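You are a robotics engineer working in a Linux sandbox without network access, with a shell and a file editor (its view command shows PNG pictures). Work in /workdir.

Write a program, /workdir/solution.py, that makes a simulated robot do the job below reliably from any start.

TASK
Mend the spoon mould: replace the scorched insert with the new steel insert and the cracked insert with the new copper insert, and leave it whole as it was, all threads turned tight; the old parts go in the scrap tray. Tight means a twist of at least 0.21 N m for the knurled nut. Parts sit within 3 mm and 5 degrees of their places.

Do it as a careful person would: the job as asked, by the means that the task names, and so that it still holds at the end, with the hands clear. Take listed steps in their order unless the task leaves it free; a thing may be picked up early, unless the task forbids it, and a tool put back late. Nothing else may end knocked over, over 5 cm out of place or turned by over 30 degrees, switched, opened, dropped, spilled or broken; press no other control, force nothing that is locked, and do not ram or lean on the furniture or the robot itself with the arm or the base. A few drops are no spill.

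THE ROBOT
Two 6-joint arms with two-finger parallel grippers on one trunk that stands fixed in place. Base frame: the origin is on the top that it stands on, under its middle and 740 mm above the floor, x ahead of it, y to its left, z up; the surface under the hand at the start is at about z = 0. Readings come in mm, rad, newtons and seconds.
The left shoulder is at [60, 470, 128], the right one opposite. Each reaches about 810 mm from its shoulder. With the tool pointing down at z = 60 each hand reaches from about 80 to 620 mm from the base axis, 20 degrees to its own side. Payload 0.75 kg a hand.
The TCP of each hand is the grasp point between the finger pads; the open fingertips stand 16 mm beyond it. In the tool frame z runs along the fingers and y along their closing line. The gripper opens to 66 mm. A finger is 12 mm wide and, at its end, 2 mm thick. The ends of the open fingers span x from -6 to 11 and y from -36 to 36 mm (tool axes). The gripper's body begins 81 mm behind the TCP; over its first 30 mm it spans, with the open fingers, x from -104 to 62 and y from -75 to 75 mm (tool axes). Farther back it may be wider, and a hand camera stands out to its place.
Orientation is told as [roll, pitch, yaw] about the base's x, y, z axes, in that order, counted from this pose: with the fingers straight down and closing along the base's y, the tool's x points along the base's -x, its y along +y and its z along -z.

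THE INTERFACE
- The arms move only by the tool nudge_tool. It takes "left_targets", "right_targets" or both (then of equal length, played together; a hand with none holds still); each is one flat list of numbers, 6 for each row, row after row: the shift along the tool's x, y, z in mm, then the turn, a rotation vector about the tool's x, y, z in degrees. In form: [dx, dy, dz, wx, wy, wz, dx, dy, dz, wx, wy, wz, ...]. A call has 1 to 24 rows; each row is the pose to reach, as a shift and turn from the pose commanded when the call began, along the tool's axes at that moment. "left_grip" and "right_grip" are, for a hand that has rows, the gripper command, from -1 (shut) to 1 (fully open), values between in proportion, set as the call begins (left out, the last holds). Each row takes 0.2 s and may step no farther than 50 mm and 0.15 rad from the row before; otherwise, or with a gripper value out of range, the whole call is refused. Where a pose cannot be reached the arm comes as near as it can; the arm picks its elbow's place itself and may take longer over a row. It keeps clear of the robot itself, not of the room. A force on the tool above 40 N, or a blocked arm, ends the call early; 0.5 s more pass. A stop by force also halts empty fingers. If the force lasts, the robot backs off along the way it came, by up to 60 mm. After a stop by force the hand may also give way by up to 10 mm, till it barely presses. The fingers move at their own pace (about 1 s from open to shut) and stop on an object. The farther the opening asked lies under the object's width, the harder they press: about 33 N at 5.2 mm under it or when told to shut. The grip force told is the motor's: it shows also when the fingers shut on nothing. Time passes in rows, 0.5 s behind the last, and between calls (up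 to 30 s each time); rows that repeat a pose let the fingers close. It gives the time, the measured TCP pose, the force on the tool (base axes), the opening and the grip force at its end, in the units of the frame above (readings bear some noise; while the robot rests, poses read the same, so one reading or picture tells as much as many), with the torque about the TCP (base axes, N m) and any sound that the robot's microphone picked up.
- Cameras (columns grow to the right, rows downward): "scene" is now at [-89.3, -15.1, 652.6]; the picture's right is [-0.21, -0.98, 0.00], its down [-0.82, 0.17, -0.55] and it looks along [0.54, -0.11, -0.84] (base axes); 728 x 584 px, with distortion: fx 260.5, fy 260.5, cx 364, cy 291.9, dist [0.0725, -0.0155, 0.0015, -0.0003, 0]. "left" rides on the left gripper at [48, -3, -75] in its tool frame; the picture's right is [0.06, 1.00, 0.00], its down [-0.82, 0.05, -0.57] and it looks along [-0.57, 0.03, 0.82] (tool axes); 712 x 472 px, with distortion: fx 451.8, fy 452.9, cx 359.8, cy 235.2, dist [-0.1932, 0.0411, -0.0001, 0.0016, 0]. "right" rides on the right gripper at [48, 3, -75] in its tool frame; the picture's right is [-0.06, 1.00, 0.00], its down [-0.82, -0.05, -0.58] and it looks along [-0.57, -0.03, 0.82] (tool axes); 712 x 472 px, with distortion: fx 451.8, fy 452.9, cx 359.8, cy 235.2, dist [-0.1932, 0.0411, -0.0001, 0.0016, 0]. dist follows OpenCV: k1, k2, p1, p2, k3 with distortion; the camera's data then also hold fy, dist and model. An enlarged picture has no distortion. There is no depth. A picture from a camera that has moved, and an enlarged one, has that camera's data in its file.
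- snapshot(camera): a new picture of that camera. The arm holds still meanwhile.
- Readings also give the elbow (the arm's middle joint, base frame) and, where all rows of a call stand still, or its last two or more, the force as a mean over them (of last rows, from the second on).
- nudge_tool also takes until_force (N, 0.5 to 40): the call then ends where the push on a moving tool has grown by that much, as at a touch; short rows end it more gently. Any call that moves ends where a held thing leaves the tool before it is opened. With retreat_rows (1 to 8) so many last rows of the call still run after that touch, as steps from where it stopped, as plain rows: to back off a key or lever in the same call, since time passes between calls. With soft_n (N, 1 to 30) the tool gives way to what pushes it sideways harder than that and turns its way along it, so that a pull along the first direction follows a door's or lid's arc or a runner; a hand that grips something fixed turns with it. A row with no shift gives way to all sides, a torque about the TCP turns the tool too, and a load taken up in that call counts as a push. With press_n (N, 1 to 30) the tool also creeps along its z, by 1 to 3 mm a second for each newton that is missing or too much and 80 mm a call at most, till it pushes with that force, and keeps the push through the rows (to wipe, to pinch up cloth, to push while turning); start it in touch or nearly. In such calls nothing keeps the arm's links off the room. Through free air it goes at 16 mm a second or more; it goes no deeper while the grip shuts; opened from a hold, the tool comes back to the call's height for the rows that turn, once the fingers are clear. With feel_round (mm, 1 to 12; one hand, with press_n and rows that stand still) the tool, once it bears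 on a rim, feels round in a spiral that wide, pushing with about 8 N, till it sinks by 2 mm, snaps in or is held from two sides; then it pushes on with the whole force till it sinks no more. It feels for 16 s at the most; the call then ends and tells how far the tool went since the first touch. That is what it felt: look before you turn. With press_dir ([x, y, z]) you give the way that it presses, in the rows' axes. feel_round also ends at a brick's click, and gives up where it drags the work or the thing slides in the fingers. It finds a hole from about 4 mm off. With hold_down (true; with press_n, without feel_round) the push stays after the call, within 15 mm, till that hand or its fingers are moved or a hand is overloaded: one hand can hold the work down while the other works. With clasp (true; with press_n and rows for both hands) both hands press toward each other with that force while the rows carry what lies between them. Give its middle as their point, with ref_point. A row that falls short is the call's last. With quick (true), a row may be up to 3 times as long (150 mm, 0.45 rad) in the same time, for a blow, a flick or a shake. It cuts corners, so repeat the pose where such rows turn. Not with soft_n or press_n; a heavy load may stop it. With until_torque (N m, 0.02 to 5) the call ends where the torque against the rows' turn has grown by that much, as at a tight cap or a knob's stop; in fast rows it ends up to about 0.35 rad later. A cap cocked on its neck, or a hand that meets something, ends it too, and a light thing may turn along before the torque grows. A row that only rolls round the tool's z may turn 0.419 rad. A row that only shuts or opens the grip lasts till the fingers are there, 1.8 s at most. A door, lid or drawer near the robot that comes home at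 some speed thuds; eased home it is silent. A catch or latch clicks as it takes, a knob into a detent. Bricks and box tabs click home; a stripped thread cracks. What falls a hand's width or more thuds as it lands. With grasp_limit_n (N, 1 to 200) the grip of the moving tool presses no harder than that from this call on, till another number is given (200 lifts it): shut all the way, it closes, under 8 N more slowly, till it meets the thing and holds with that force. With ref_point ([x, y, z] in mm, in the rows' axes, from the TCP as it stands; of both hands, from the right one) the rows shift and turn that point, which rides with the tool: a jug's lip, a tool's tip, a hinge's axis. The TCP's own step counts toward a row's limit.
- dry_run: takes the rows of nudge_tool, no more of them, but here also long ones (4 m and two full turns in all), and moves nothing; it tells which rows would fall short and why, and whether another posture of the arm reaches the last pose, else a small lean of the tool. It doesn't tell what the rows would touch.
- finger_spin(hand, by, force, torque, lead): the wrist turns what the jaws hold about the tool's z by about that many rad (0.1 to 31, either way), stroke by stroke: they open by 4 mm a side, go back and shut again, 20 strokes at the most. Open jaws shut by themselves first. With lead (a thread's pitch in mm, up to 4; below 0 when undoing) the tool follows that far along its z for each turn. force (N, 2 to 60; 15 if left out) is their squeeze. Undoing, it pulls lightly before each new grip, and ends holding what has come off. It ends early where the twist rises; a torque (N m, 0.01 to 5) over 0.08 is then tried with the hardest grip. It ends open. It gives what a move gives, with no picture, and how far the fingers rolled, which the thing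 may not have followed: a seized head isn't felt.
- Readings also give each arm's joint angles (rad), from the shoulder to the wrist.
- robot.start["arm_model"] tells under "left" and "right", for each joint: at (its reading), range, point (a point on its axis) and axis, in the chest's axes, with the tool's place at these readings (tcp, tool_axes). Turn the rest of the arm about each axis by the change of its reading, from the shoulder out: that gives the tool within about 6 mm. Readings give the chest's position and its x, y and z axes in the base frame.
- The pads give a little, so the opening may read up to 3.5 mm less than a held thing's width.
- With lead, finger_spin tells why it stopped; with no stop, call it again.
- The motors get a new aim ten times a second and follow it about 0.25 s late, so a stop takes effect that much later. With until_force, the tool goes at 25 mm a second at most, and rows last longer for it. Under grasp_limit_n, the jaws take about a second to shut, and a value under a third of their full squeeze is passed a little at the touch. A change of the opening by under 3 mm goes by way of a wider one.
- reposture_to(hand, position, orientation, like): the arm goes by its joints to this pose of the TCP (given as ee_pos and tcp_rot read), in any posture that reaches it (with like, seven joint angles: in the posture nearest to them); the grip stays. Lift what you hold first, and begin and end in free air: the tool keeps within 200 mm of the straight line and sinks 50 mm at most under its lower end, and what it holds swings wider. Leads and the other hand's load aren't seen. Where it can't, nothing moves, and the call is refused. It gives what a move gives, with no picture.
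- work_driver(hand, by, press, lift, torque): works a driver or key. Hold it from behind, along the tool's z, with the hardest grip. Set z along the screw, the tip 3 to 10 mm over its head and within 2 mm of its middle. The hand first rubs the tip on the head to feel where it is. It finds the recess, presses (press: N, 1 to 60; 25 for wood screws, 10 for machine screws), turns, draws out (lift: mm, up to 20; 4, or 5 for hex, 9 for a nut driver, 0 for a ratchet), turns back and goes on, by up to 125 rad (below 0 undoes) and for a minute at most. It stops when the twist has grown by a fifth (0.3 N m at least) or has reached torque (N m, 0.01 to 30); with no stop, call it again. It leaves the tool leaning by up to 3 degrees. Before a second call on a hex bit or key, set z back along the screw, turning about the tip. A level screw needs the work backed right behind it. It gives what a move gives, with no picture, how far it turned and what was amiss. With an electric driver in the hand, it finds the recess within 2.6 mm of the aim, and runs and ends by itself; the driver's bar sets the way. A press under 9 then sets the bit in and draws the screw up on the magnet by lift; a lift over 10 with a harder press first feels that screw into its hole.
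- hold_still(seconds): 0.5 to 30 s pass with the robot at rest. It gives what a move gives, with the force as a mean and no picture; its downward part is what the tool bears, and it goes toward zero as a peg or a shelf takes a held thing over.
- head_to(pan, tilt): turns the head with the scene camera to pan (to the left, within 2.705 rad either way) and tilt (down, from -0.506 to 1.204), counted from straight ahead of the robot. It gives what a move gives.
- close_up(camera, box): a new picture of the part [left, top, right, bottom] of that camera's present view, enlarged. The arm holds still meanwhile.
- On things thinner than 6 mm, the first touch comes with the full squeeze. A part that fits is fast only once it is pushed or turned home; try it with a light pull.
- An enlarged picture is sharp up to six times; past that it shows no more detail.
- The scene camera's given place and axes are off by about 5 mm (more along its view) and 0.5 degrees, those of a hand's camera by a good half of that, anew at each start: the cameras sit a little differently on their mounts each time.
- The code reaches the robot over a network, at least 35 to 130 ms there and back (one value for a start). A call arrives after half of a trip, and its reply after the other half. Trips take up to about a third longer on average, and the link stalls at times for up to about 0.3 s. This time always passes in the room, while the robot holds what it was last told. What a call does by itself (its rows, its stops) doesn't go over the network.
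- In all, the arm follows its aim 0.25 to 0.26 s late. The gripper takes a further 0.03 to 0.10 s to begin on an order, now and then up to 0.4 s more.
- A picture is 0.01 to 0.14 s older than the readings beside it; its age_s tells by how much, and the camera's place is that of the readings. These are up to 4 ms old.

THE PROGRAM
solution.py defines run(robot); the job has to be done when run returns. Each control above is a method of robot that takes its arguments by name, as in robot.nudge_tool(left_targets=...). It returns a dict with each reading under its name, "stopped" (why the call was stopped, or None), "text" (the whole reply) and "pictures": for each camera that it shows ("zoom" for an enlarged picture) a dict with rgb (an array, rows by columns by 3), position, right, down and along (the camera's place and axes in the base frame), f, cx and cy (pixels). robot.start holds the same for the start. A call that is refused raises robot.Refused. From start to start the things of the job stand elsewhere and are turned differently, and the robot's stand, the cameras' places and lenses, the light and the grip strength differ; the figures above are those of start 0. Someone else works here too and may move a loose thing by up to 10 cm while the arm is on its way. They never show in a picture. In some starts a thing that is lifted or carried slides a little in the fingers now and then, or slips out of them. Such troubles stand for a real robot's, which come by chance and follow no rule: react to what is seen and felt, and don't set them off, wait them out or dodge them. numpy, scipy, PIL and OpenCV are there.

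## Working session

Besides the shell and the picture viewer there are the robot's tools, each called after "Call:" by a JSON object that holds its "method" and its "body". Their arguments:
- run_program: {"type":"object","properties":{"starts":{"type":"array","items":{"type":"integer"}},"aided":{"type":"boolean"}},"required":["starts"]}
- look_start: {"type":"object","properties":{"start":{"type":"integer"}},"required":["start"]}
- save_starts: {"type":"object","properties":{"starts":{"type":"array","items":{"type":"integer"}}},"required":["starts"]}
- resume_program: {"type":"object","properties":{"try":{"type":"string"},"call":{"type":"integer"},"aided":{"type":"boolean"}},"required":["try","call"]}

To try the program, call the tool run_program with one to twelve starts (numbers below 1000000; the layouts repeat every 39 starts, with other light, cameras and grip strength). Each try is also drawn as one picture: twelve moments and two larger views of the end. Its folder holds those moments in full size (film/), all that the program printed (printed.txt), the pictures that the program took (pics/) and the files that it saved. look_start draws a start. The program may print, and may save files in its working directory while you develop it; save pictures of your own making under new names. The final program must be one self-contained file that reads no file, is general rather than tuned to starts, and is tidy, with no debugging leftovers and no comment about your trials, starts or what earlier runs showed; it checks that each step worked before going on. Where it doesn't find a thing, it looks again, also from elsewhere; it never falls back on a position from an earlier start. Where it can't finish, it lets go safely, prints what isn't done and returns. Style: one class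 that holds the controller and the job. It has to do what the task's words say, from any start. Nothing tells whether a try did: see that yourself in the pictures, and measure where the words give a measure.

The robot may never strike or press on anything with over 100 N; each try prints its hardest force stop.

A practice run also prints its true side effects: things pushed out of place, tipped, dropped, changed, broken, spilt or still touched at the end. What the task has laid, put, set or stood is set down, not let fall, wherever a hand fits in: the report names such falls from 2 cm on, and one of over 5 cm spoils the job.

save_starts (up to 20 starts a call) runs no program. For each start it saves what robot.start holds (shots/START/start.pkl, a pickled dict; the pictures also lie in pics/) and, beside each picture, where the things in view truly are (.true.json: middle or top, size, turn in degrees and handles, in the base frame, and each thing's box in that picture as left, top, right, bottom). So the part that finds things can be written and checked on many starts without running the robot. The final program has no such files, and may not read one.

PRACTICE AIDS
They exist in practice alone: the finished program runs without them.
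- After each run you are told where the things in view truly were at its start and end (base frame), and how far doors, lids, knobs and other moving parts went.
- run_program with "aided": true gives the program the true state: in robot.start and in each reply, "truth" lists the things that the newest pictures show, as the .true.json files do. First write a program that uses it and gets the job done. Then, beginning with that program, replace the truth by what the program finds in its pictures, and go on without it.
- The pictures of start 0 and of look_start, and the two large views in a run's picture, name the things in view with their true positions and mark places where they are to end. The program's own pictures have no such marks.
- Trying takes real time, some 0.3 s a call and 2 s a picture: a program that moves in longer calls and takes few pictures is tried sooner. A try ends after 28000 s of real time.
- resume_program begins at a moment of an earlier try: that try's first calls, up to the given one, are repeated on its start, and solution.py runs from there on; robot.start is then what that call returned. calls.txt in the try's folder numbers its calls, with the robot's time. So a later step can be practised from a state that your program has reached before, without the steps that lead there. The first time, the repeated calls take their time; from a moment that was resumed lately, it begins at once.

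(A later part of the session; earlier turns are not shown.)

View /workdir/runs/025_start13/film.png

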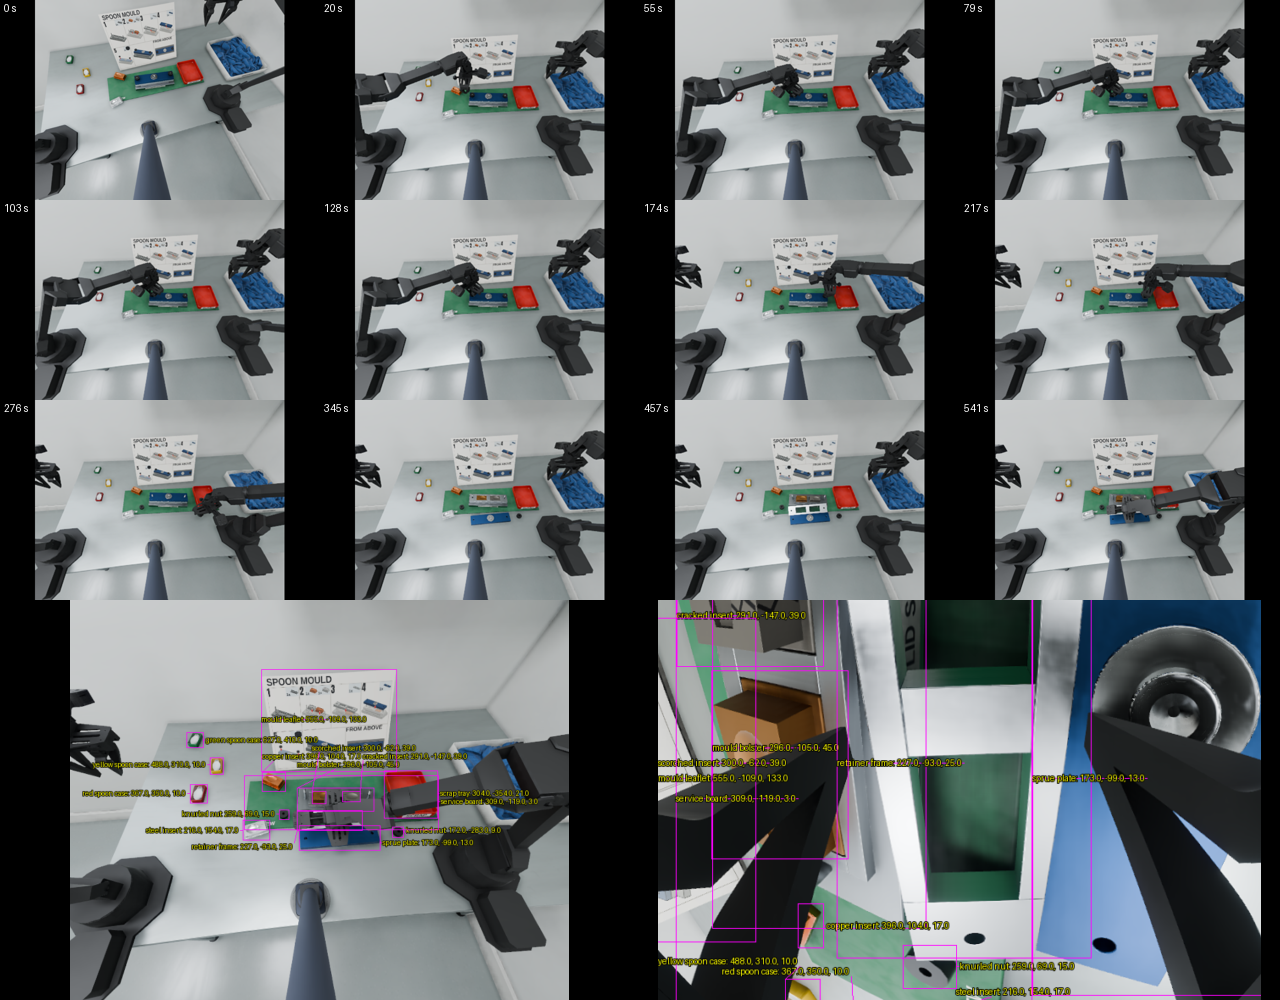

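```bash
cd /workdir; wc -l src/*; cat src/a_vision.py
```

```text
  471 src/a_vision.py
  155 src/b_arm.py
  148 src/c_parts.py
  208 src/d_control.py
  631 src/e_job.py
 1613 total
"""Mends the spoon mould: opens it, changes both inserts and closes it again.

Lengths are in mm and poses are 4 x 4 matrices in the base frame. Things are found by fitting
wire models of them to the edges in the camera pictures. The mould is the reference: each look
at it corrects where the cameras and hands are taken to be.
"""
from types import SimpleNamespace

import cv2
import numpy as np
from scipy.spatial.transform import Rotation

IDENTITY = np.eye(4)
DIRECTIONS = 12


# ---------------------------------------------------------------- poses

def pose(position=(0, 0, 0), rotation=IDENTITY[:3, :3]):
    result = np.eye(4)
    result[:3, :3], result[:3, 3] = rotation, position
    return result


def shift(x=0, y=0, z=0):
    return pose((x, y, z))


def turn(axis, degrees):
    return pose(rotation=Rotation.from_euler(axis, degrees, degrees=True).as_matrix())


def inverse(place):
    return pose(-place[:3, :3].T @ place[:3, 3], place[:3, :3].T)


def moved(place, points):
    return np.asarray(points, float) @ place[:3, :3].T + place[:3, 3]


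def twists(vectors):
    """Poses from rows of shift and rotation vector."""
    result = np.tile(IDENTITY, (len(vectors), 1, 1))
    result[:, :3, :3] = Rotation.from_rotvec(vectors[:, 3:]).as_matrix()
    result[:, :3, 3] = vectors[:, :3]
    return result


def rotation_vector(place):
    return Rotation.from_matrix(place[:3, :3]).as_rotvec()


def difference(goal, place):
    """Shift and rotation vector from a pose to a goal, in the axes that both are given in."""
    return np.r_[goal[:3, 3] - place[:3, 3], rotation_vector(goal @ inverse(place))]


def yaw_of(place):
    return np.degrees(np.arctan2(place[1, 0], place[0, 0]))


def tilt_of(place):
    return np.degrees(np.arccos(np.clip(place[2, 2], -1, 1)))


def level(place, z):
    """The same place and heading, lying flat at height z."""
    return shift(place[0, 3], place[1, 3], z) @ turn("z", yaw_of(place))


# ---------------------------------------------------------------- wire models

def polyline(corners, z, closed=True):
    points = [(x, y, z) for x, y in corners]
    return list(zip(points, points[1:] + points[:1] if closed else points[1:]))


def rectangle(length, width, x=0):
    return [(x + i * length / 2, j * width / 2) for i, j in ((-1, -1), (1, -1), (1, 1), (-1, 1))]


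def circle(radius, x=0, sides=24):
    angles = np.arange(sides) * 2 * np.pi / sides
    return list(zip(x + radius * np.cos(angles), radius * np.sin(angles)))


def prism(corners, low, high):
    uprights = [((x, y, low), (x, y, high)) for x, y in corners]
    return polyline(corners, low) + polyline(corners, high) + uprights


def model(lines, boxes=(), posts=(), drums=()):
    """Points and directions along the edges of a thing, and the solids that can hide edges.

    Boxes are (length, width, low, high, x, y). Drums and posts are upright cylinders given as
    (radius, low, high, x); of a post the outline counts as an edge as well.
    """
    points, steps = [], []
    for start, end in np.array(lines, float):
        count = max(1, round(np.linalg.norm(end - start) / 1.2))
        points.append(start + np.outer((np.arange(count) + 0.5) / count, end - start))
        steps.append(np.tile((end - start) / count, (count, 1)))
    return SimpleNamespace(points=np.vstack(points), steps=np.vstack(steps), boxes=boxes,
                           posts=posts, cylinders=[*posts, *drums])


def bolster_model():
    lines = prism(rectangle(250, 90), 0, 21) + prism(rectangle(180, 63), 21, 29)
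    for side in (-1, 1):
        lines += polyline(rectangle(73.6, 44, 43 * side), 29)
        lines += polyline(circle(4, 102 * side, 12), 21) + polyline(circle(3, 102 * side, 12), 79.5)
    return model(lines, boxes=[(250, 90, 0, 21, 0, 0), (180, 63, 21, 29, 0, 0)],
                 posts=[(4, 21, 78.5, -102), (4, 21, 78.5, 102)])


def insert_model():
    """The spoon's bowl lies toward +x."""
    angles = np.radians(np.linspace(-147.4, 147.4, 30))
    cavity = [*zip(5.3 + 20.5 * np.cos(angles), 13 * np.sin(angles)), (-26, 4.5), (-26, -4.5)]
    lines = prism(rectangle(72, 42), 0, 7) + prism(rectangle(64, 34), 7, 23) + polyline(cavity, 23)
    return model(lines, boxes=[(72, 42, 0, 7, 0, 0), (64, 34, 7, 23, 0, 0)])


def frame_model():
    lines, boxes = prism(rectangle(240, 56), 0, 16), [(20.3, 56, 0, 16, 0, 0)]
    for side in (-1, 1):
        lines += prism(rectangle(65.7, 36.1, 43 * side), 0, 16)
        lines += polyline(circle(4.75, 102 * side, 16), 16)
        boxes += [(44.15, 56, 0, 16, 97.925 * side, 0), (240, 9.95, 0, 16, 0, 23.025 * side)]
    return model(lines, boxes)


def plate_model():
    lines = prism(rectangle(240, 56), 0, 16)
    for radius, z in ((21, 16), (21, 19.7), (11, 19.7), (11, 25), (6, 25)):
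        lines += polyline(circle(radius, sides=36), z)
    for side in (-1, 1):
        lines += polyline(circle(4.75, 102 * side, 16), 16)
    return model(lines, [(240, 56, 0, 16, 0, 0)], posts=[(21, 16, 19.7, 0), (11, 19.7, 25, 0)])


def nut_model():
    lines = polyline(circle(14.7, sides=36), 5) + polyline(circle(14.7, sides=36), 17)
    return model(lines + polyline(circle(4.3, sides=16), 17), drums=[(14.4, 5, 17, 0)])


def tray_model():
    lines, boxes = [], []
    for side in (-1, 1):
        for inset, z in ((0, 30), (3, 30), (0, 0)):
            x, y = side * (65 - inset), side * (85 - inset)
            lines += [((x, -73, z), (x, 73, z)), ((-53, y, z), (53, y, z))]
        boxes += [(3, 170, 0, 30, 63.5 * side, 0), (130, 3, 0, 30, 0, 83.5 * side)]
    return model(lines, boxes + [(130, 170, 0, 4, 0, 0)])


def fingers_model():
    """Edges of the wide open fingers that the hand camera sees, in the tool frame."""
    lines = []
    for side in (-1, 1):
        lines += [((7.7, 33.15 * side, 16.15), (-0.7, 33.0 * side, 16.25)),
                  ((-1.8, 33.1 * side, 15.0), (-19.1, 37.0 * side, -45)),
                  ((8.6, 35.9 * side, 15.3), (17.2, 51.5 * side, -25))]
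    return model(lines)


BOLSTER, INSERT, FRAME, PLATE = bolster_model(), insert_model(), frame_model(), plate_model()
NUT, TRAY, FINGERS = nut_model(), tray_model(), fingers_model()
BOARD = model(polyline(rectangle(620, 190), 6))
GRIPPER = SimpleNamespace(boxes=[(56, 110, -40, 16, 0, 0), (76, 120, -250, -40, 0, 0)], cylinders=[])


def hides(shape, points, eye):
    """Which points the solids of a shape hide from the eye, all in the shape's frame."""
    skin = 0.15
    rays = eye - points
    rays[np.abs(rays) < 1e-9] = 1e-9
    hidden = np.zeros(len(points), bool)
    for length, width, low, high, x, y in shape.boxes:
        near = ([x - length / 2 + skin, y - width / 2 + skin, low] - points) / rays
        far = ([x + length / 2 - skin, y + width / 2 - skin, high - skin] - points) / rays
        hidden |= (np.maximum(np.minimum(near, far).max(1), 1e-4)
                   < np.minimum(np.maximum(near, far).min(1), 1))
    for radius, low, high, x in shape.cylinders:
        offset = points[:, :2] - [x, 0]
        a, b = (rays[:, :2] ** 2).sum(1), (offset * rays[:, :2]).sum(1)
        root = np.sqrt(np.maximum(b * b - a * ((offset ** 2).sum(1) - (radius - skin) ** 2), 0))
        near, far = (low - points[:, 2]) / rays[:, 2], (high - skin - points[:, 2]) / rays[:, 2]
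        enter = np.maximum((-b - root) / a, np.minimum(near, far))
        leave = np.minimum((root - b) / a, np.maximum(near, far))
        hidden |= np.maximum(enter, 1e-4) < np.minimum(leave, 1)
    return hidden


def visible_edges(pieces, eye, screens=()):
    """Edge points and directions of placed shapes that neither they nor the screens hide."""
    points, steps = [], []
    for shape, place in pieces:
        points.append(moved(place, shape.points))
        steps.append(shape.steps @ place[:3, :3].T)
        for radius, low, high, x in shape.posts:
            toward = moved(inverse(place), eye)[:2] - [x, 0]
            spread = np.arccos(min(1, radius / np.linalg.norm(toward)))
            for angle in np.arctan2(toward[1], toward[0]) + np.array([-spread, spread]):
                side = [(x + radius * np.cos(angle), radius * np.sin(angle), z)
                        for z in np.arange(low + 0.5, high)]
                points.append(moved(place, side))
                steps.append(np.tile(place[:3, 2], (len(side), 1)))
    points, steps = np.vstack(points), np.vstack(steps)
    for shape, place in [*pieces, *screens]:
        seen = ~hides(shape, moved(inverse(place), points), moved(inverse(place), eye))
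        points, steps = points[seen], steps[seen]
    return points, steps


# ---------------------------------------------------------------- pictures

def make_view(picture):
    axes = np.array([picture["right"], picture["down"], picture["along"]]).T
    height, width = picture["rgb"].shape[:2]
    return SimpleNamespace(
        rgb=picture["rgb"], width=width, height=height, masked=np.zeros((height, width), bool),
        focal=np.array([picture["f"], picture.get("fy", picture["f"])]),
        centre=np.array([picture["cx"], picture["cy"]]),
        lens=np.array(picture.get("dist", np.zeros(5)), float),
        pose=pose(picture["position"], Rotation.from_matrix(axes).as_matrix()))


def project(view, points):
    """Pixels of points given in the camera's frame."""
    depth = np.maximum(points[..., 2], 1.0)
    x, y = points[..., 0] / depth, points[..., 1] / depth
    k1, k2, p1, p2, k3 = view.lens
    r2 = np.minimum(x * x + y * y, 2.5)
    gain = 1 + r2 * (k1 + r2 * (k2 + r2 * k3))
    return np.stack([x * gain + 2 * p1 * x * y + p2 * (r2 + 2 * x * x),
                     y * gain + p1 * (r2 + 2 * y * y) + 2 * p2 * x * y], -1) * view.focal + view.centre


def pixels_of(view, points):
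    return project(view, moved(inverse(view.pose), points))


def on_plane(view, pixels, z):
    """Where pixels of a picture lie on the level plane at height z."""
    rays = cv2.undistortPoints(((pixels - view.centre) / view.focal)[None], np.eye(3), view.lens)
    rays = np.c_[rays.reshape(-1, 2), np.ones(len(pixels))] @ view.pose[:3, :3].T
    return view.pose[:2, 3] + rays[:, :2] * (z - view.pose[2, 3]) / np.minimum(rays[:, 2:], -1e-3)


def mask_fingers(view, mount, opening):
    outline = np.array([(-23.8, 6.4, -45), (-12.6, 3.3, -14.4), (-1.4, 0.1, 16.2), (8.5, 0.1, 16.2),
                        (8.5, 2.2, 16.2), (12.6, 11, -4.4), (16.8, 19.9, -25)])
    mask = np.zeros(view.masked.shape, np.uint8)
    for side in (-1, 1):
        pixels = project(view, moved(inverse(mount), (outline + [0, opening / 2, 0]) * [1, side, 1]))
        border = view.width / 2 + side * (view.width / 2 + 50)
        corners = np.vstack([pixels, (border, pixels[-1, 1] - 15), (border, view.height + 50)])
        cv2.fillPoly(mask, [np.round(corners).astype(np.int32)], 1)
    view.masked = cv2.dilate(mask, np.ones((7, 7), np.uint8)) > 0


def find_edges(view):
    """Adds the picture's edge points and, by direction, a map of the one nearest to each pixel."""
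    image = cv2.GaussianBlur(255 * (view.rgb.astype(np.float32) / 255) ** 0.7, (0, 0), 1.0)
    gx, gy = cv2.Scharr(image, cv2.CV_32F, 1, 0) / 32, cv2.Scharr(image, cv2.CV_32F, 0, 1) / 32
    xx, xy, yy = (gx * gx).sum(2), (gx * gy).sum(2), (gy * gy).sum(2)
    slope = np.sqrt(((xx + yy) / 2 + np.hypot((xx - yy) / 2, xy)) / 3)
    xx, xy, yy = (cv2.GaussianBlur(part, (0, 0), 1.0) for part in (xx, xy, yy))
    angle = 0.5 * np.arctan2(2 * xy, xx - yy)
    nx, ny = np.cos(angle), np.sin(angle)
    rows, columns = np.indices(slope.shape, np.float32)
    behind, ahead = (cv2.remap(slope, columns + side * nx, rows + side * ny, cv2.INTER_LINEAR,
                               borderMode=cv2.BORDER_REPLICATE) for side in (-1, 1))
    floor = max(1.1, 3 * np.median(slope))
    ridge = (slope > floor) & (slope >= ahead) & (slope > behind) & ~view.masked
    _, labels, stats, _ = cv2.connectedComponentsWithStats(ridge.astype(np.uint8))
    ridge &= stats[labels, cv2.CC_STAT_AREA] >= 6
    rows, columns = np.nonzero(ridge)
    peak = 0.5 * (behind - ahead)[ridge] / ((behind + ahead - 2 * slope)[ridge] - 1e-6)
    view.normals = np.c_[nx[ridge], ny[ridge]]
    view.edges = np.c_[columns, rows] + peak[:, None] * view.normals
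    view.strength = np.sqrt(np.minimum(slope[ridge] / (4 * floor), 1))
    view.nearest = np.zeros((DIRECTIONS, *slope.shape), np.int32)
    for index in range(DIRECTIONS):
        off = (angle[ridge] - index * np.pi / DIRECTIONS + np.pi / 2) % np.pi - np.pi / 2
        chosen = np.flatnonzero(np.abs(off) < np.radians(18))
        if len(chosen):
            seeds = np.ones(slope.shape, np.uint8)
            seeds[rows[chosen], columns[chosen]] = 0
            _, labels = cv2.distanceTransformWithLabels(seeds, cv2.DIST_L2, 5,
                                                        labelType=cv2.DIST_LABEL_PIXEL)
            view.nearest[index] = chosen[np.clip(labels - 1, 0, len(chosen) - 1)]
    return view


def colour_mask(view, colour):
    hue, saturation, value = cv2.split(cv2.cvtColor(cv2.blur(view.rgb, (3, 3)), cv2.COLOR_RGB2HSV))
    if colour == "black":
        return value < 0.5 * np.median(value)
    if colour == "grey":
        return saturation < 60
    low, high, least = {"blue": (96, 124, 90), "green": (55, 92, 55), "red": (-10, 8, 120),
                        "copper": (4, 19, 50), "brown": (5, 26, 65)}[colour]
    return ((hue.astype(int) - low) % 180 <= high - low) & (saturation > least) & (value > 25)


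def colour_share(view, colour, place, size):
    """How much of the middle of the top face of a box of that size has the colour."""
    grid = np.mgrid[-0.38:0.38:19j, -0.34:0.34:9j].reshape(2, -1).T
    pixels = pixels_of(view, moved(place, np.c_[grid, np.ones(len(grid))] * size)).round().astype(int)
    columns, rows = np.clip(pixels, 0, [view.width - 1, view.height - 1]).T
    return colour_mask(view, colour)[rows, columns].mean()


# ---------------------------------------------------------------- fitting models to pictures

def direction_index(vectors):
    angles = np.arctan2(vectors[..., 1], vectors[..., 0])
    return np.round(angles * DIRECTIONS / np.pi).astype(int) % DIRECTIONS


def thin_out(view, points, steps, count, margin):
    """At most about so many of the edge points, spread evenly over the picture."""
    pixels = project(view, points)
    lengths = np.linalg.norm(project(view, points + steps) - pixels, axis=1)
    inside = (pixels > -margin) & (pixels < np.array([view.width, view.height]) + margin)
    run = np.cumsum(lengths * (inside.all(1) & (points[:, 2] > 20)))
    keep = np.diff(np.floor(np.r_[0, run] / max(2, run.max(initial=0) / count))) > 0
    return points[keep], steps[keep]


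def match(view, motions, points, steps):
    """Pairs the edge points, after each of the motions, with like edges of the picture."""
    rotations = motions[:, :3, :3].transpose(0, 2, 1)
    points = points @ rotations + motions[:, None, :3, 3]
    pixels = project(view, points)
    along = project(view, points + 0.2 * steps @ rotations) - pixels
    along /= np.linalg.norm(along, axis=-1, keepdims=True) + 1e-12
    across = np.stack([-along[..., 1], along[..., 0]], -1)
    columns = np.clip(np.round(pixels[..., 0]).astype(int), 0, view.width - 1)
    rows = np.clip(np.round(pixels[..., 1]).astype(int), 0, view.height - 1)
    seen = ((columns > 2) & (columns < view.width - 3) & (rows > 2) & (rows < view.height - 3)
            & ~view.masked[rows, columns])
    partner = view.nearest[direction_index(across), rows, columns]
    offset = view.edges[partner] - pixels
    miss = (offset * across).sum(-1)
    distance2 = miss ** 2 + np.maximum(np.abs((offset * along).sum(-1)) - 1, 0) ** 2
    return SimpleNamespace(points=points, pixels=pixels, across=across, miss=miss, seen=seen,
                           distance2=distance2, weight=view.strength[partner] * seen)


def fit(view, pieces, pivot, spread, screens=(), tries=2000):
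    """The motion that best lays placed shapes onto the picture's edges, and its score (0 to 1).

    The motion is expected to be of the size of spread: three shifts along, and three turns in
    degrees about, the axes of the pivot. Screens are placed shapes that may hide the pieces.
    """
    to_camera = inverse(view.pose)
    axes = to_camera @ pivot
    spread = np.r_[spread[:3], np.radians(spread[3:])]

    def motions(guesses):
        return axes @ twists(guesses * spread) @ inverse(axes)

    def edges(guess, count, margin):
        motion = view.pose @ motions(guess[None])[0] @ to_camera
        points, steps = visible_edges([(shape, motion @ place) for shape, place in pieces],
                                      view.pose[:3, 3], screens)
        back = to_camera @ inverse(motion)
        return thin_out(view, moved(back, points), steps @ back[:3, :3].T, count, margin)

    def agreement(pairs, width):
        seen = pairs.seen.sum(1)
        total = (pairs.weight * np.exp(-pairs.distance2 / (2 * width ** 2))).sum(1)
        return total / np.maximum(seen, max(20, 0.7 * np.median(seen)))

    def improve(guesses, points, steps, widths):
        for width in widths:
            pairs = match(view, motions(guesses), points, steps)
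            slopes = np.stack([((project(view, pairs.points + 0.01 * axis) - pairs.pixels)
                                * pairs.across).sum(-1) * 100 for axis in axes[:3, :3].T], -1)
            levers = (pairs.points - axes[:3, 3]) @ axes[:3, :3] - (guesses * spread)[:, None, :3]
            jacobian = np.concatenate([slopes, np.cross(levers, slopes)], -1) * spread
            weight = pairs.weight / (width + pairs.distance2 / width) ** 2 * min(1, 80 / len(points))
            weighted = (jacobian * weight[..., None]).transpose(0, 2, 1)
            pull = weighted @ pairs.miss[..., None] - guesses[..., None]
            guesses = guesses + np.linalg.solve(weighted @ jacobian + np.eye(6), pull)[..., 0]
        scores = agreement(pairs, 1.3)
        best = np.argmax(scores - 0.002 * (guesses ** 2).sum(1))
        return guesses[best], scores[best]

    points, steps = edges(np.zeros(6), 320, 40)
    if len(points) < 20 or not len(view.edges):
        return IDENTITY, 0.0
    guesses = np.random.default_rng(0).normal(size=(tries, 6))
    guesses[0] = 0
    rough = np.concatenate([agreement(match(view, motions(batch), points[::2], steps[::2]), 5)
                            for batch in np.array_split(guesses, 1 + tries // 1000)])
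    guesses = guesses[np.r_[0, np.argsort(-rough)[:min(30, tries // 20)]]]
    guess, _ = improve(guesses, points, steps, (6, 5, 4, 3, 3, 2.5, 2, 2, 1.5, 1.5, 1.2, 1.2))
    points, steps = edges(guess, 1200, 40)
    if len(points) < 20:
        return IDENTITY, 0.0
    guess, score = improve(guess[None], points, steps, (2, 1.5, 1.2, 1, 1, 0.8, 0.8, 0.8))
    return view.pose @ motions(guess[None])[0] @ to_camera, score


def refine(view, shape, place, pivot, spreads, screens=(), tries=2000):
    """The fitted pose of one shape and its score; later spreads are tried while the fit is poor."""
    results = []
    for spread in spreads:
        spread = (*spread[:5], 0) if shape is NUT else spread
        motion, score = fit(view, [(shape, place)], pivot, spread, screens, tries)
        results.append((motion @ place, score))
        if score > 0.55:
            break
    return max(results, key=score_of)


def score_of(result):
    return result[1]


def sweep(view, shape, top, floor, colour, count):
    """Rough poses, best first, of a shape that lies flat near the height floor.

    Its edges at the height top are slid and turned over those edges of the picture that border
    on the colour.
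    """
    on_top = np.abs(shape.points[:, 2] - top) < 0.1
    every = max(1, on_top.sum() // 70)
    points, steps = shape.points[on_top][::every], shape.steps[on_top][::every]
    radius = np.linalg.norm(points[:, :2], axis=1).max()
    cell = max(1.5, radius / 50)
    near = cv2.dilate(colour_mask(view, colour).astype(np.uint8), np.ones((7, 7), np.uint8))
    chosen = near[tuple(np.clip(view.edges.astype(int), 0, None).T[::-1])] > 0
    spots = on_plane(view, view.edges, floor + top)
    along = on_plane(view, view.edges + view.normals[:, ::-1] * [1, -1], floor + top) - spots
    chosen &= (spots > [-100, -620]).all(1) & (spots < [620, 520]).all(1)
    if not chosen.any():
        return []
    spots, directions = spots[chosen], direction_index(along[chosen])
    border = int(radius / cell) + 2
    origin = spots.min(0) - border * cell
    cells = np.round((spots - origin) / cell).astype(int)
    size = cells.max(0) + border + 1
    closeness = []
    for index in range(DIRECTIONS):
        seeds = np.ones(size, np.uint8)
        seeds[tuple(cells[(directions - index + 1) % DIRECTIONS <= 2].T)] = 0
        closeness.append(np.exp(-np.minimum(cv2.distanceTransform(seeds, cv2.DIST_L2, 3), 9) ** 2 / 3))
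    inner = size - 2 * border
    best, best_yaw = np.zeros(inner, np.float32), np.zeros(inner)
    for yaw in np.arange(0, 360 if shape is INSERT else 180, np.degrees(2 * cell / radius)):
        rotation = turn("z", yaw)
        corners = np.round(moved(rotation, points)[:, :2] / cell).astype(int) + border
        total = np.zeros(inner, np.float32)
        for (i, j), index in zip(corners, direction_index(moved(rotation, steps))):
            total += closeness[index][i:i + inner[0], j:j + inner[1]]
        best_yaw[total > best] = yaw
        best = np.maximum(best, total)
    found = []
    for _ in range(count):
        i, j = np.unravel_index(np.argmax(best), best.shape)
        if best[i, j] < 0.3 * len(points):
            break
        found.append(shift(*(origin + (np.array([i, j]) + border) * cell), floor)
                     @ turn("z", best_yaw[i, j]))
        cv2.circle(best, (int(j), int(i)), int(20 / cell), 0, -1)
    return found
```

```bash
cd /workdir; cat src/b_arm.py src/c_parts.py
```

```text
# ---------------------------------------------------------------- the arms

JOINTS = [0, 1, 3, 4, 5, 6]
SLACK = np.array([2.7, 15.5, 6.0, 2.0, 2.8, 3.2]) / 1000
SCATTER = np.array([1.2, 2.0, 2.0, 2.5, 3.0, 4.0]) / 1000
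DOUBT = np.r_[np.radians([0.6, 0.5, 0.6, 1.8, 1.5, 2.4]), 4, 4, 1.5]
STILL = 0.0003
ROLL_LIMIT = 2.92
HAND_LENGTH, WRIST_REACH, TRAVEL_HEIGHT = 200, 588, 132
POINTING_DOWN = turn("y", 180)
FROM_ABOVE = turn("x", 180)


def make_arm(side, start):
    """An arm's kinematics, with room for what is learnt about it while it works."""
    links, chest = start["arm_model"][side], np.array(start["chest position"])
    axes = np.array(links["axis"])[JOINTS]
    sign = 1 if side == "left" else -1
    camera = np.array([[0.0598 * sign, 0.9982, 0], [-0.8169, 0.0489 * sign, -0.5746],
                       [-0.5736, 0.0343 * sign, 0.8184]]).T
    pivots = np.array(links["point"])[JOINTS] + chest
    tool_axes = Rotation.from_matrix(np.array(links["tool_axes"]).T).as_matrix()
    return SimpleNamespace(
        side=side, zero=np.array(links["at"])[JOINTS], limits=np.array(links["range"])[JOINTS],
        axes=axes / np.linalg.norm(axes, axis=1)[:, None], pivots=pivots, shoulder=pivots[1],
        tool=pose(links["tcp"] + chest, tool_axes),
        mount=pose((47.65, -2.9 * sign, -75.6), Rotation.from_matrix(camera).as_matrix()),
        rest=shift(300, 440 * sign, 220) @ POINTING_DOWN,
        aim=None, angles=None, sag=np.zeros(6), slack=SLACK.copy(),
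        empty_sag=None, bias=np.zeros(6), offset=np.zeros(3), calibrated=False, sighted=False,
        anchored=False, resting=False, held=None, in_hand=None)


def forward(arm, angles):
    """The tool's pose and its Jacobian at these joint angles."""
    rotations = Rotation.from_rotvec(arm.axes * (angles - arm.zero)[:, None]).as_matrix()
    place, axes, pivots = IDENTITY, [], []
    for axis, pivot, rotation in zip(arm.axes, arm.pivots, rotations):
        axes.append(place[:3, :3] @ axis)
        pivots.append(moved(place, pivot))
        place = place @ pose(pivot - rotation @ pivot, rotation)
    place = place @ arm.tool
    return place, np.hstack([np.cross(axes, place[:3, 3] - np.array(pivots)), axes]).T


def solve(arm, goal, angles):
    """The joint angles near the given ones that bring the tool to the goal."""
    for _ in range(40):
        place, jacobian = forward(arm, angles)
        step = np.linalg.lstsq(jacobian, difference(goal, place), rcond=None)[0]
        angles = angles + step * min(1, 0.4 / (np.abs(step).max() + 1e-12))
        if np.abs(step).max() < 1e-5:
            break
    return angles


def wrist_roll(arm, hands):
    """The bearing of upright hands from the shoulder, and their turn from the wrist's middle."""
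    toward = hands[..., :2, 3] - arm.shoulder[:2]
    bearing = np.arctan2(toward[..., 1], toward[..., 0])
    return bearing, (np.arctan2(hands[..., 1, 0], hands[..., 0, 0]) - bearing) % (2 * np.pi) - np.pi


def posture(arm, goal):
    """Joint angles for a goal, with the elbow up and the wrist's roll within half a turn."""
    bearing, roll = wrist_roll(arm, goal)
    seed = np.array([bearing * arm.axes[0, 2], 0.3, 1.5, 0, 1.3, roll * np.sign(arm.axes[5, 2])])
    angles = solve(arm, goal, seed)
    angles[5] = (angles[5] + np.pi) % (2 * np.pi) - np.pi
    return angles


def leaned(arm, goal):
    """The goal, with the tool leaning outward as far as the arm needs to reach it."""
    for _ in range(40):
        toward = arm.shoulder - moved(goal, (0, 0, -HAND_LENGTH))
        if np.linalg.norm(toward) < WRIST_REACH:
            break
        axis = np.cross(toward, goal[:3, 2])
        lean = Rotation.from_rotvec(axis / np.linalg.norm(axis) * 0.01).as_matrix()
        goal = pose(goal[:3, 3], lean @ goal[:3, :3])
    return goal


def distance_from(arm, places):
    return np.linalg.norm(places[..., :2, 3] - arm.shoulder[:2], axis=-1)


def best_step(slopes, miss):
    """The step of joints that promises the least miss, given that any joint that moves scatters."""
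    options = []
    for choice in range(1, 64):
        chosen = (choice >> np.arange(6)) % 2 > 0
        step = np.zeros(6)
        step[chosen] = np.linalg.lstsq(slopes[:, chosen], miss, rcond=0.01)[0]
        cost = ((miss - slopes @ step) ** 2).sum() + 0.5 * ((slopes * SCATTER * chosen) ** 2).sum()
        options.append((cost, choice, step))
    return min(options)[2]


def hand_at(arm, angles):
    return shift(*arm.offset) @ forward(arm, angles)[0]


def in_reach(arm, hand):
    """A pose of the hand in the arm's own terms, leaning if it has to."""
    return leaned(arm, shift(*-arm.offset) @ hand)


def off_mast(hand):
    """The nearest pose at which the gripper can turn without meeting the head's mast."""
    distance = np.linalg.norm(hand[:2, 3])
    return shift(*(hand[:2, 3] * max(0, 200 / distance - 1))) @ hand


def plan(arm, goals, pace):
    """Joint angles that take the hand along straight lines through the goals, pace apart."""
    path = [arm.angles]
    for goal in goals:
        goal = in_reach(arm, goal)
        first, last = path[-1], posture(arm, goal)
        start, slopes = forward(arm, first)
        line, way = goal[:3, 3] - start[:3, 3], last - first
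        count = np.ceil(max(np.linalg.norm(line) / pace, np.linalg.norm(slopes[3:] @ way) / 0.1, 0.1))
        shares = np.arange(1, count + 1) / count
        if count > 2 and pace > 10:
            shares = np.r_[0.3 / count, shares[:-1], 1 - 0.4 / count, 1 - 0.1 / count, 1]
        for share in shares:
            between = first + share * way
            place = pose(start[:3, 3] + share * line, forward(arm, between)[0][:3, :3])
            path.append(solve(arm, leaned(arm, place), between))
    return path[1:]


def as_rows(start, aims):
    """The same poses, with more between them where a step is too long for one row."""
    rows = []
    for before, after in zip([start, *aims], aims):
        step = difference(inverse(before) @ after, IDENTITY)
        count = int(max(np.linalg.norm(step[:3]) / 48, np.linalg.norm(step[3:]) / 0.14)) + 1
        rows.extend(before @ twists(np.outer(np.arange(1, count + 1) / count, step)))
    return rows


def shoulder_step(arm, angles, rise):
    """The turn of the shoulder alone that raises the tool by that much."""
    return np.eye(6)[1] * rise / forward(arm, angles)[1][2, 1]


def poised(arm, hand, height):
    """The pose above a hand's pose from which the shoulder alone brings it down there."""
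    angles = posture(arm, in_reach(arm, hand))
    return hand_at(arm, angles + shoulder_step(arm, angles, height))


# ---------------------------------------------------------------- the parts and room for them

BOARD_TOP, TRAY_FLOOR = 6, 4
TABLE_VIEWS = [((240, -70, 0), 480), ((270, 130, 0), 300), ((240, -260, 0), 300)]
PITCH, THREAD_LENGTH = 1.25, 7.5
SNUG, TIGHT = 0.3, 0.6
STROKE = PITCH * ROLL_LIMIT / np.pi
AMPLE_ROOM = 25
LOOKOUT = shift(17, 0, -60)
ATTEMPTS = 6


def make_part(name, shape, colour, seat=None):
    """A loose thing; one with a seat, given in the mould's frame, starts out in it.

    Its entry is the height over the seat at which it first meets the mould.
    """
    size, width, grip, entry = next(values for kind, *values in (
        (NUT, (30, 30, 17), 29, (0, 0, 19), 18.6), (INSERT, (72, 42, 23), 34, (-3, 0, 27), 7),
        (PLATE, (240, 56, 16), 56, (-3, 0, 19.5), 34.6), (FRAME, (240, 56, 16), 56, (-3, 0, 19.5), 50.6),
        (TRAY, (130, 170, 30), 0, (0, 0, 0), 0)) if kind is shape)
    return SimpleNamespace(
        name=name, shape=shape, colour=colour, size=np.array(size, float), width=width, entry=entry,
        long=size[0] > 100, opening=min(66, width + 14), grip=shift(*grip) @ FROM_ABOVE, seat=seat,
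        seated=seat is not None, lost=False, place=None, spot=None, arm=None)


def footprint(part):
    x, y = np.meshgrid(*(np.linspace(-side / 2, side / 2, 2 + int(side / 22)) for side in part.size[:2]))
    return np.c_[x.ravel(), y.ravel(), np.zeros(x.size)]


def hand_outline(opening):
    """Points on the outside of the gripper, in the tool frame."""
    fingers = [(x, opening / 2 + 2 + 0.43 * (16 - z), z) for x in (-6, 11) for z in (16, 6, -6, -20)]
    points = np.array(fingers + [(x, opening / 2 + 42, -30) for x in (-25, 25)]
                      + [(-35, 75, -81), (35, 75, -81), (62, 20, -66), (-80, 25, -81), (-125, 25, -81)])
    return np.vstack([points, points * [1, -1, 1]])


def obstacle(place, half, top, radius=0):
    """An upright block of that half size, grown all round by the radius."""
    return SimpleNamespace(place=level(place, 0), half=np.array(half), top=top, radius=radius)


def outline_of(part):
    return obstacle(part.place, part.size[:2] / 2, 0)


def blocks_of(part, place):
    """The room that a part takes up, and that which the fingers need beside it."""
    top = place[2, 3] + part.size[2]
    if part.shape is NUT:
        return [obstacle(place, (0, 0), top, 28)]
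    return [obstacle(place, part.size[:2] / 2, top), obstacle(place, (12, part.opening / 2 + 10), top)]


def gap(points, block):
    """Level distance of points from an obstacle; below zero within it."""
    beyond = np.abs((points[..., :2] - block.place[:2, 3]) @ block.place[:2, :2]) - block.half
    outside = np.linalg.norm(np.maximum(beyond, 0), axis=-1)
    return outside + np.minimum(beyond.max(-1), 0) - block.radius


def distance_to(place, blocks):
    return min(gap(place[:3, 3], block) for block in blocks)


def placed(places, points):
    return points @ places[:, :3, :3].transpose(0, 2, 1) + places[:, None, :3, 3]


def clearance(places, points, blocks):
    """For each of the places, how far these points of a thing stay from the obstacles."""
    points = placed(places, points)
    room = np.full(len(places), np.inf)
    for block in blocks:
        room = np.minimum(room, np.where(points[..., 2] < block.top + 6, gap(points, block), np.inf).min(1))
    return room


def hand_room(arm, hands, opening, blocks):
    """By how much the hand, at each of the poses, is within reach and clear of the obstacles."""
    distance = distance_from(arm, hands)
    spare_roll = 100 * (ROLL_LIMIT - np.abs(wrist_roll(arm, hands)[1]))
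    return np.min([3 * (570 - distance), distance - 170, spare_roll,
                   clearance(hands, hand_outline(opening), blocks)], axis=0)


def free_spots(part, holds, blocks, board):
    """Places where the part lies flat and each (arm, grip) can hold it, and the room they leave."""
    x, y, yaw = (values.ravel() for values in np.mgrid[0:420:10, -380:300:10, 0:360:15])
    spots = twists(np.c_[x, y, 0 * x, 0 * x, 0 * x, np.radians(yaw)])
    spots = spots[(clearance(spots, np.zeros((1, 3)), blocks) > part.size[1] / 2)
                  & np.all([distance_from(arm, spots) < 570 for arm, _ in holds], axis=0)]
    points = placed(spots, footprint(part))
    off_board = gap(points, obstacle(board, (310, 95), BOARD_TOP))
    room = np.minimum(np.maximum(off_board.min(1), -off_board.max(1)) + 5, points[..., 0].min(1) + 30)
    spots[:, 2, 3] = BOARD_TOP * (off_board.max(1) < 0)
    spots, room = spots[room > 12], room[room > 12]
    room = np.minimum(room, clearance(spots, footprint(part), blocks))
    spots, room = spots[room > 0], room[room > 0]
    for arm, grip in holds:
        room = np.minimum(room, hand_room(arm, spots @ grip, part.opening, blocks))
    return spots[room > 0], np.minimum(room[room > 0], AMPLE_ROOM)


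def effort(spots, place):
    """A small cost for carrying a part far, or turning it much, from a place to the spots."""
    turning = 1 - spots[:, :2, 0] @ place[:2, 0]
    return 0.015 * np.linalg.norm(spots[:, :2, 3] - place[:2, 3], axis=1) + 0.5 * turning


def best_pair(part, spots, room, place):
    """Two of the spots that leave the most room for two like parts, and that room."""
    costs = effort(spots, place)
    order = np.argsort(costs - room)[:6000]
    spots, room, costs = spots[order], room[order], costs[order]
    best = -np.inf, None, None, 0
    for first in range(0, len(spots), 1 + len(spots) // 120):
        apart = clearance(spots, footprint(part), blocks_of(part, spots[first]))
        both = np.minimum(np.minimum(room, room[first]), apart + 5)
        worth = both - costs - costs[first]
        second = np.argmax(worth)
        if worth[second] > best[0]:
            best = worth[second], spots[first], spots[second], both[second]
    return best[1:]


def robot_obstacles(arms):
    """The head's mast and the feet of the arms."""
    return [obstacle(IDENTITY, (0, 0), 700, 55),
            *(obstacle(pose(arm.shoulder), (0, 0), 300, 100) for arm in arms)]


def fixed_obstacles(arms, mould, tray, board):
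    """The robot, the mould, the tray and the leaflet that leans behind the board."""
    back = np.sign(board[0, 1])
    return [*robot_obstacles(arms), obstacle(mould, (125, 45), 30), obstacle(mould, (120, 28), 86),
            obstacle(tray, (65, 85), 36), obstacle(board @ shift(y=back * 300), (310, 200), 0),
            obstacle(board @ shift(y=back * 380), (310, 200), 300)]


def require(condition, trouble):
    if not condition:
        raise RuntimeError(trouble)
```

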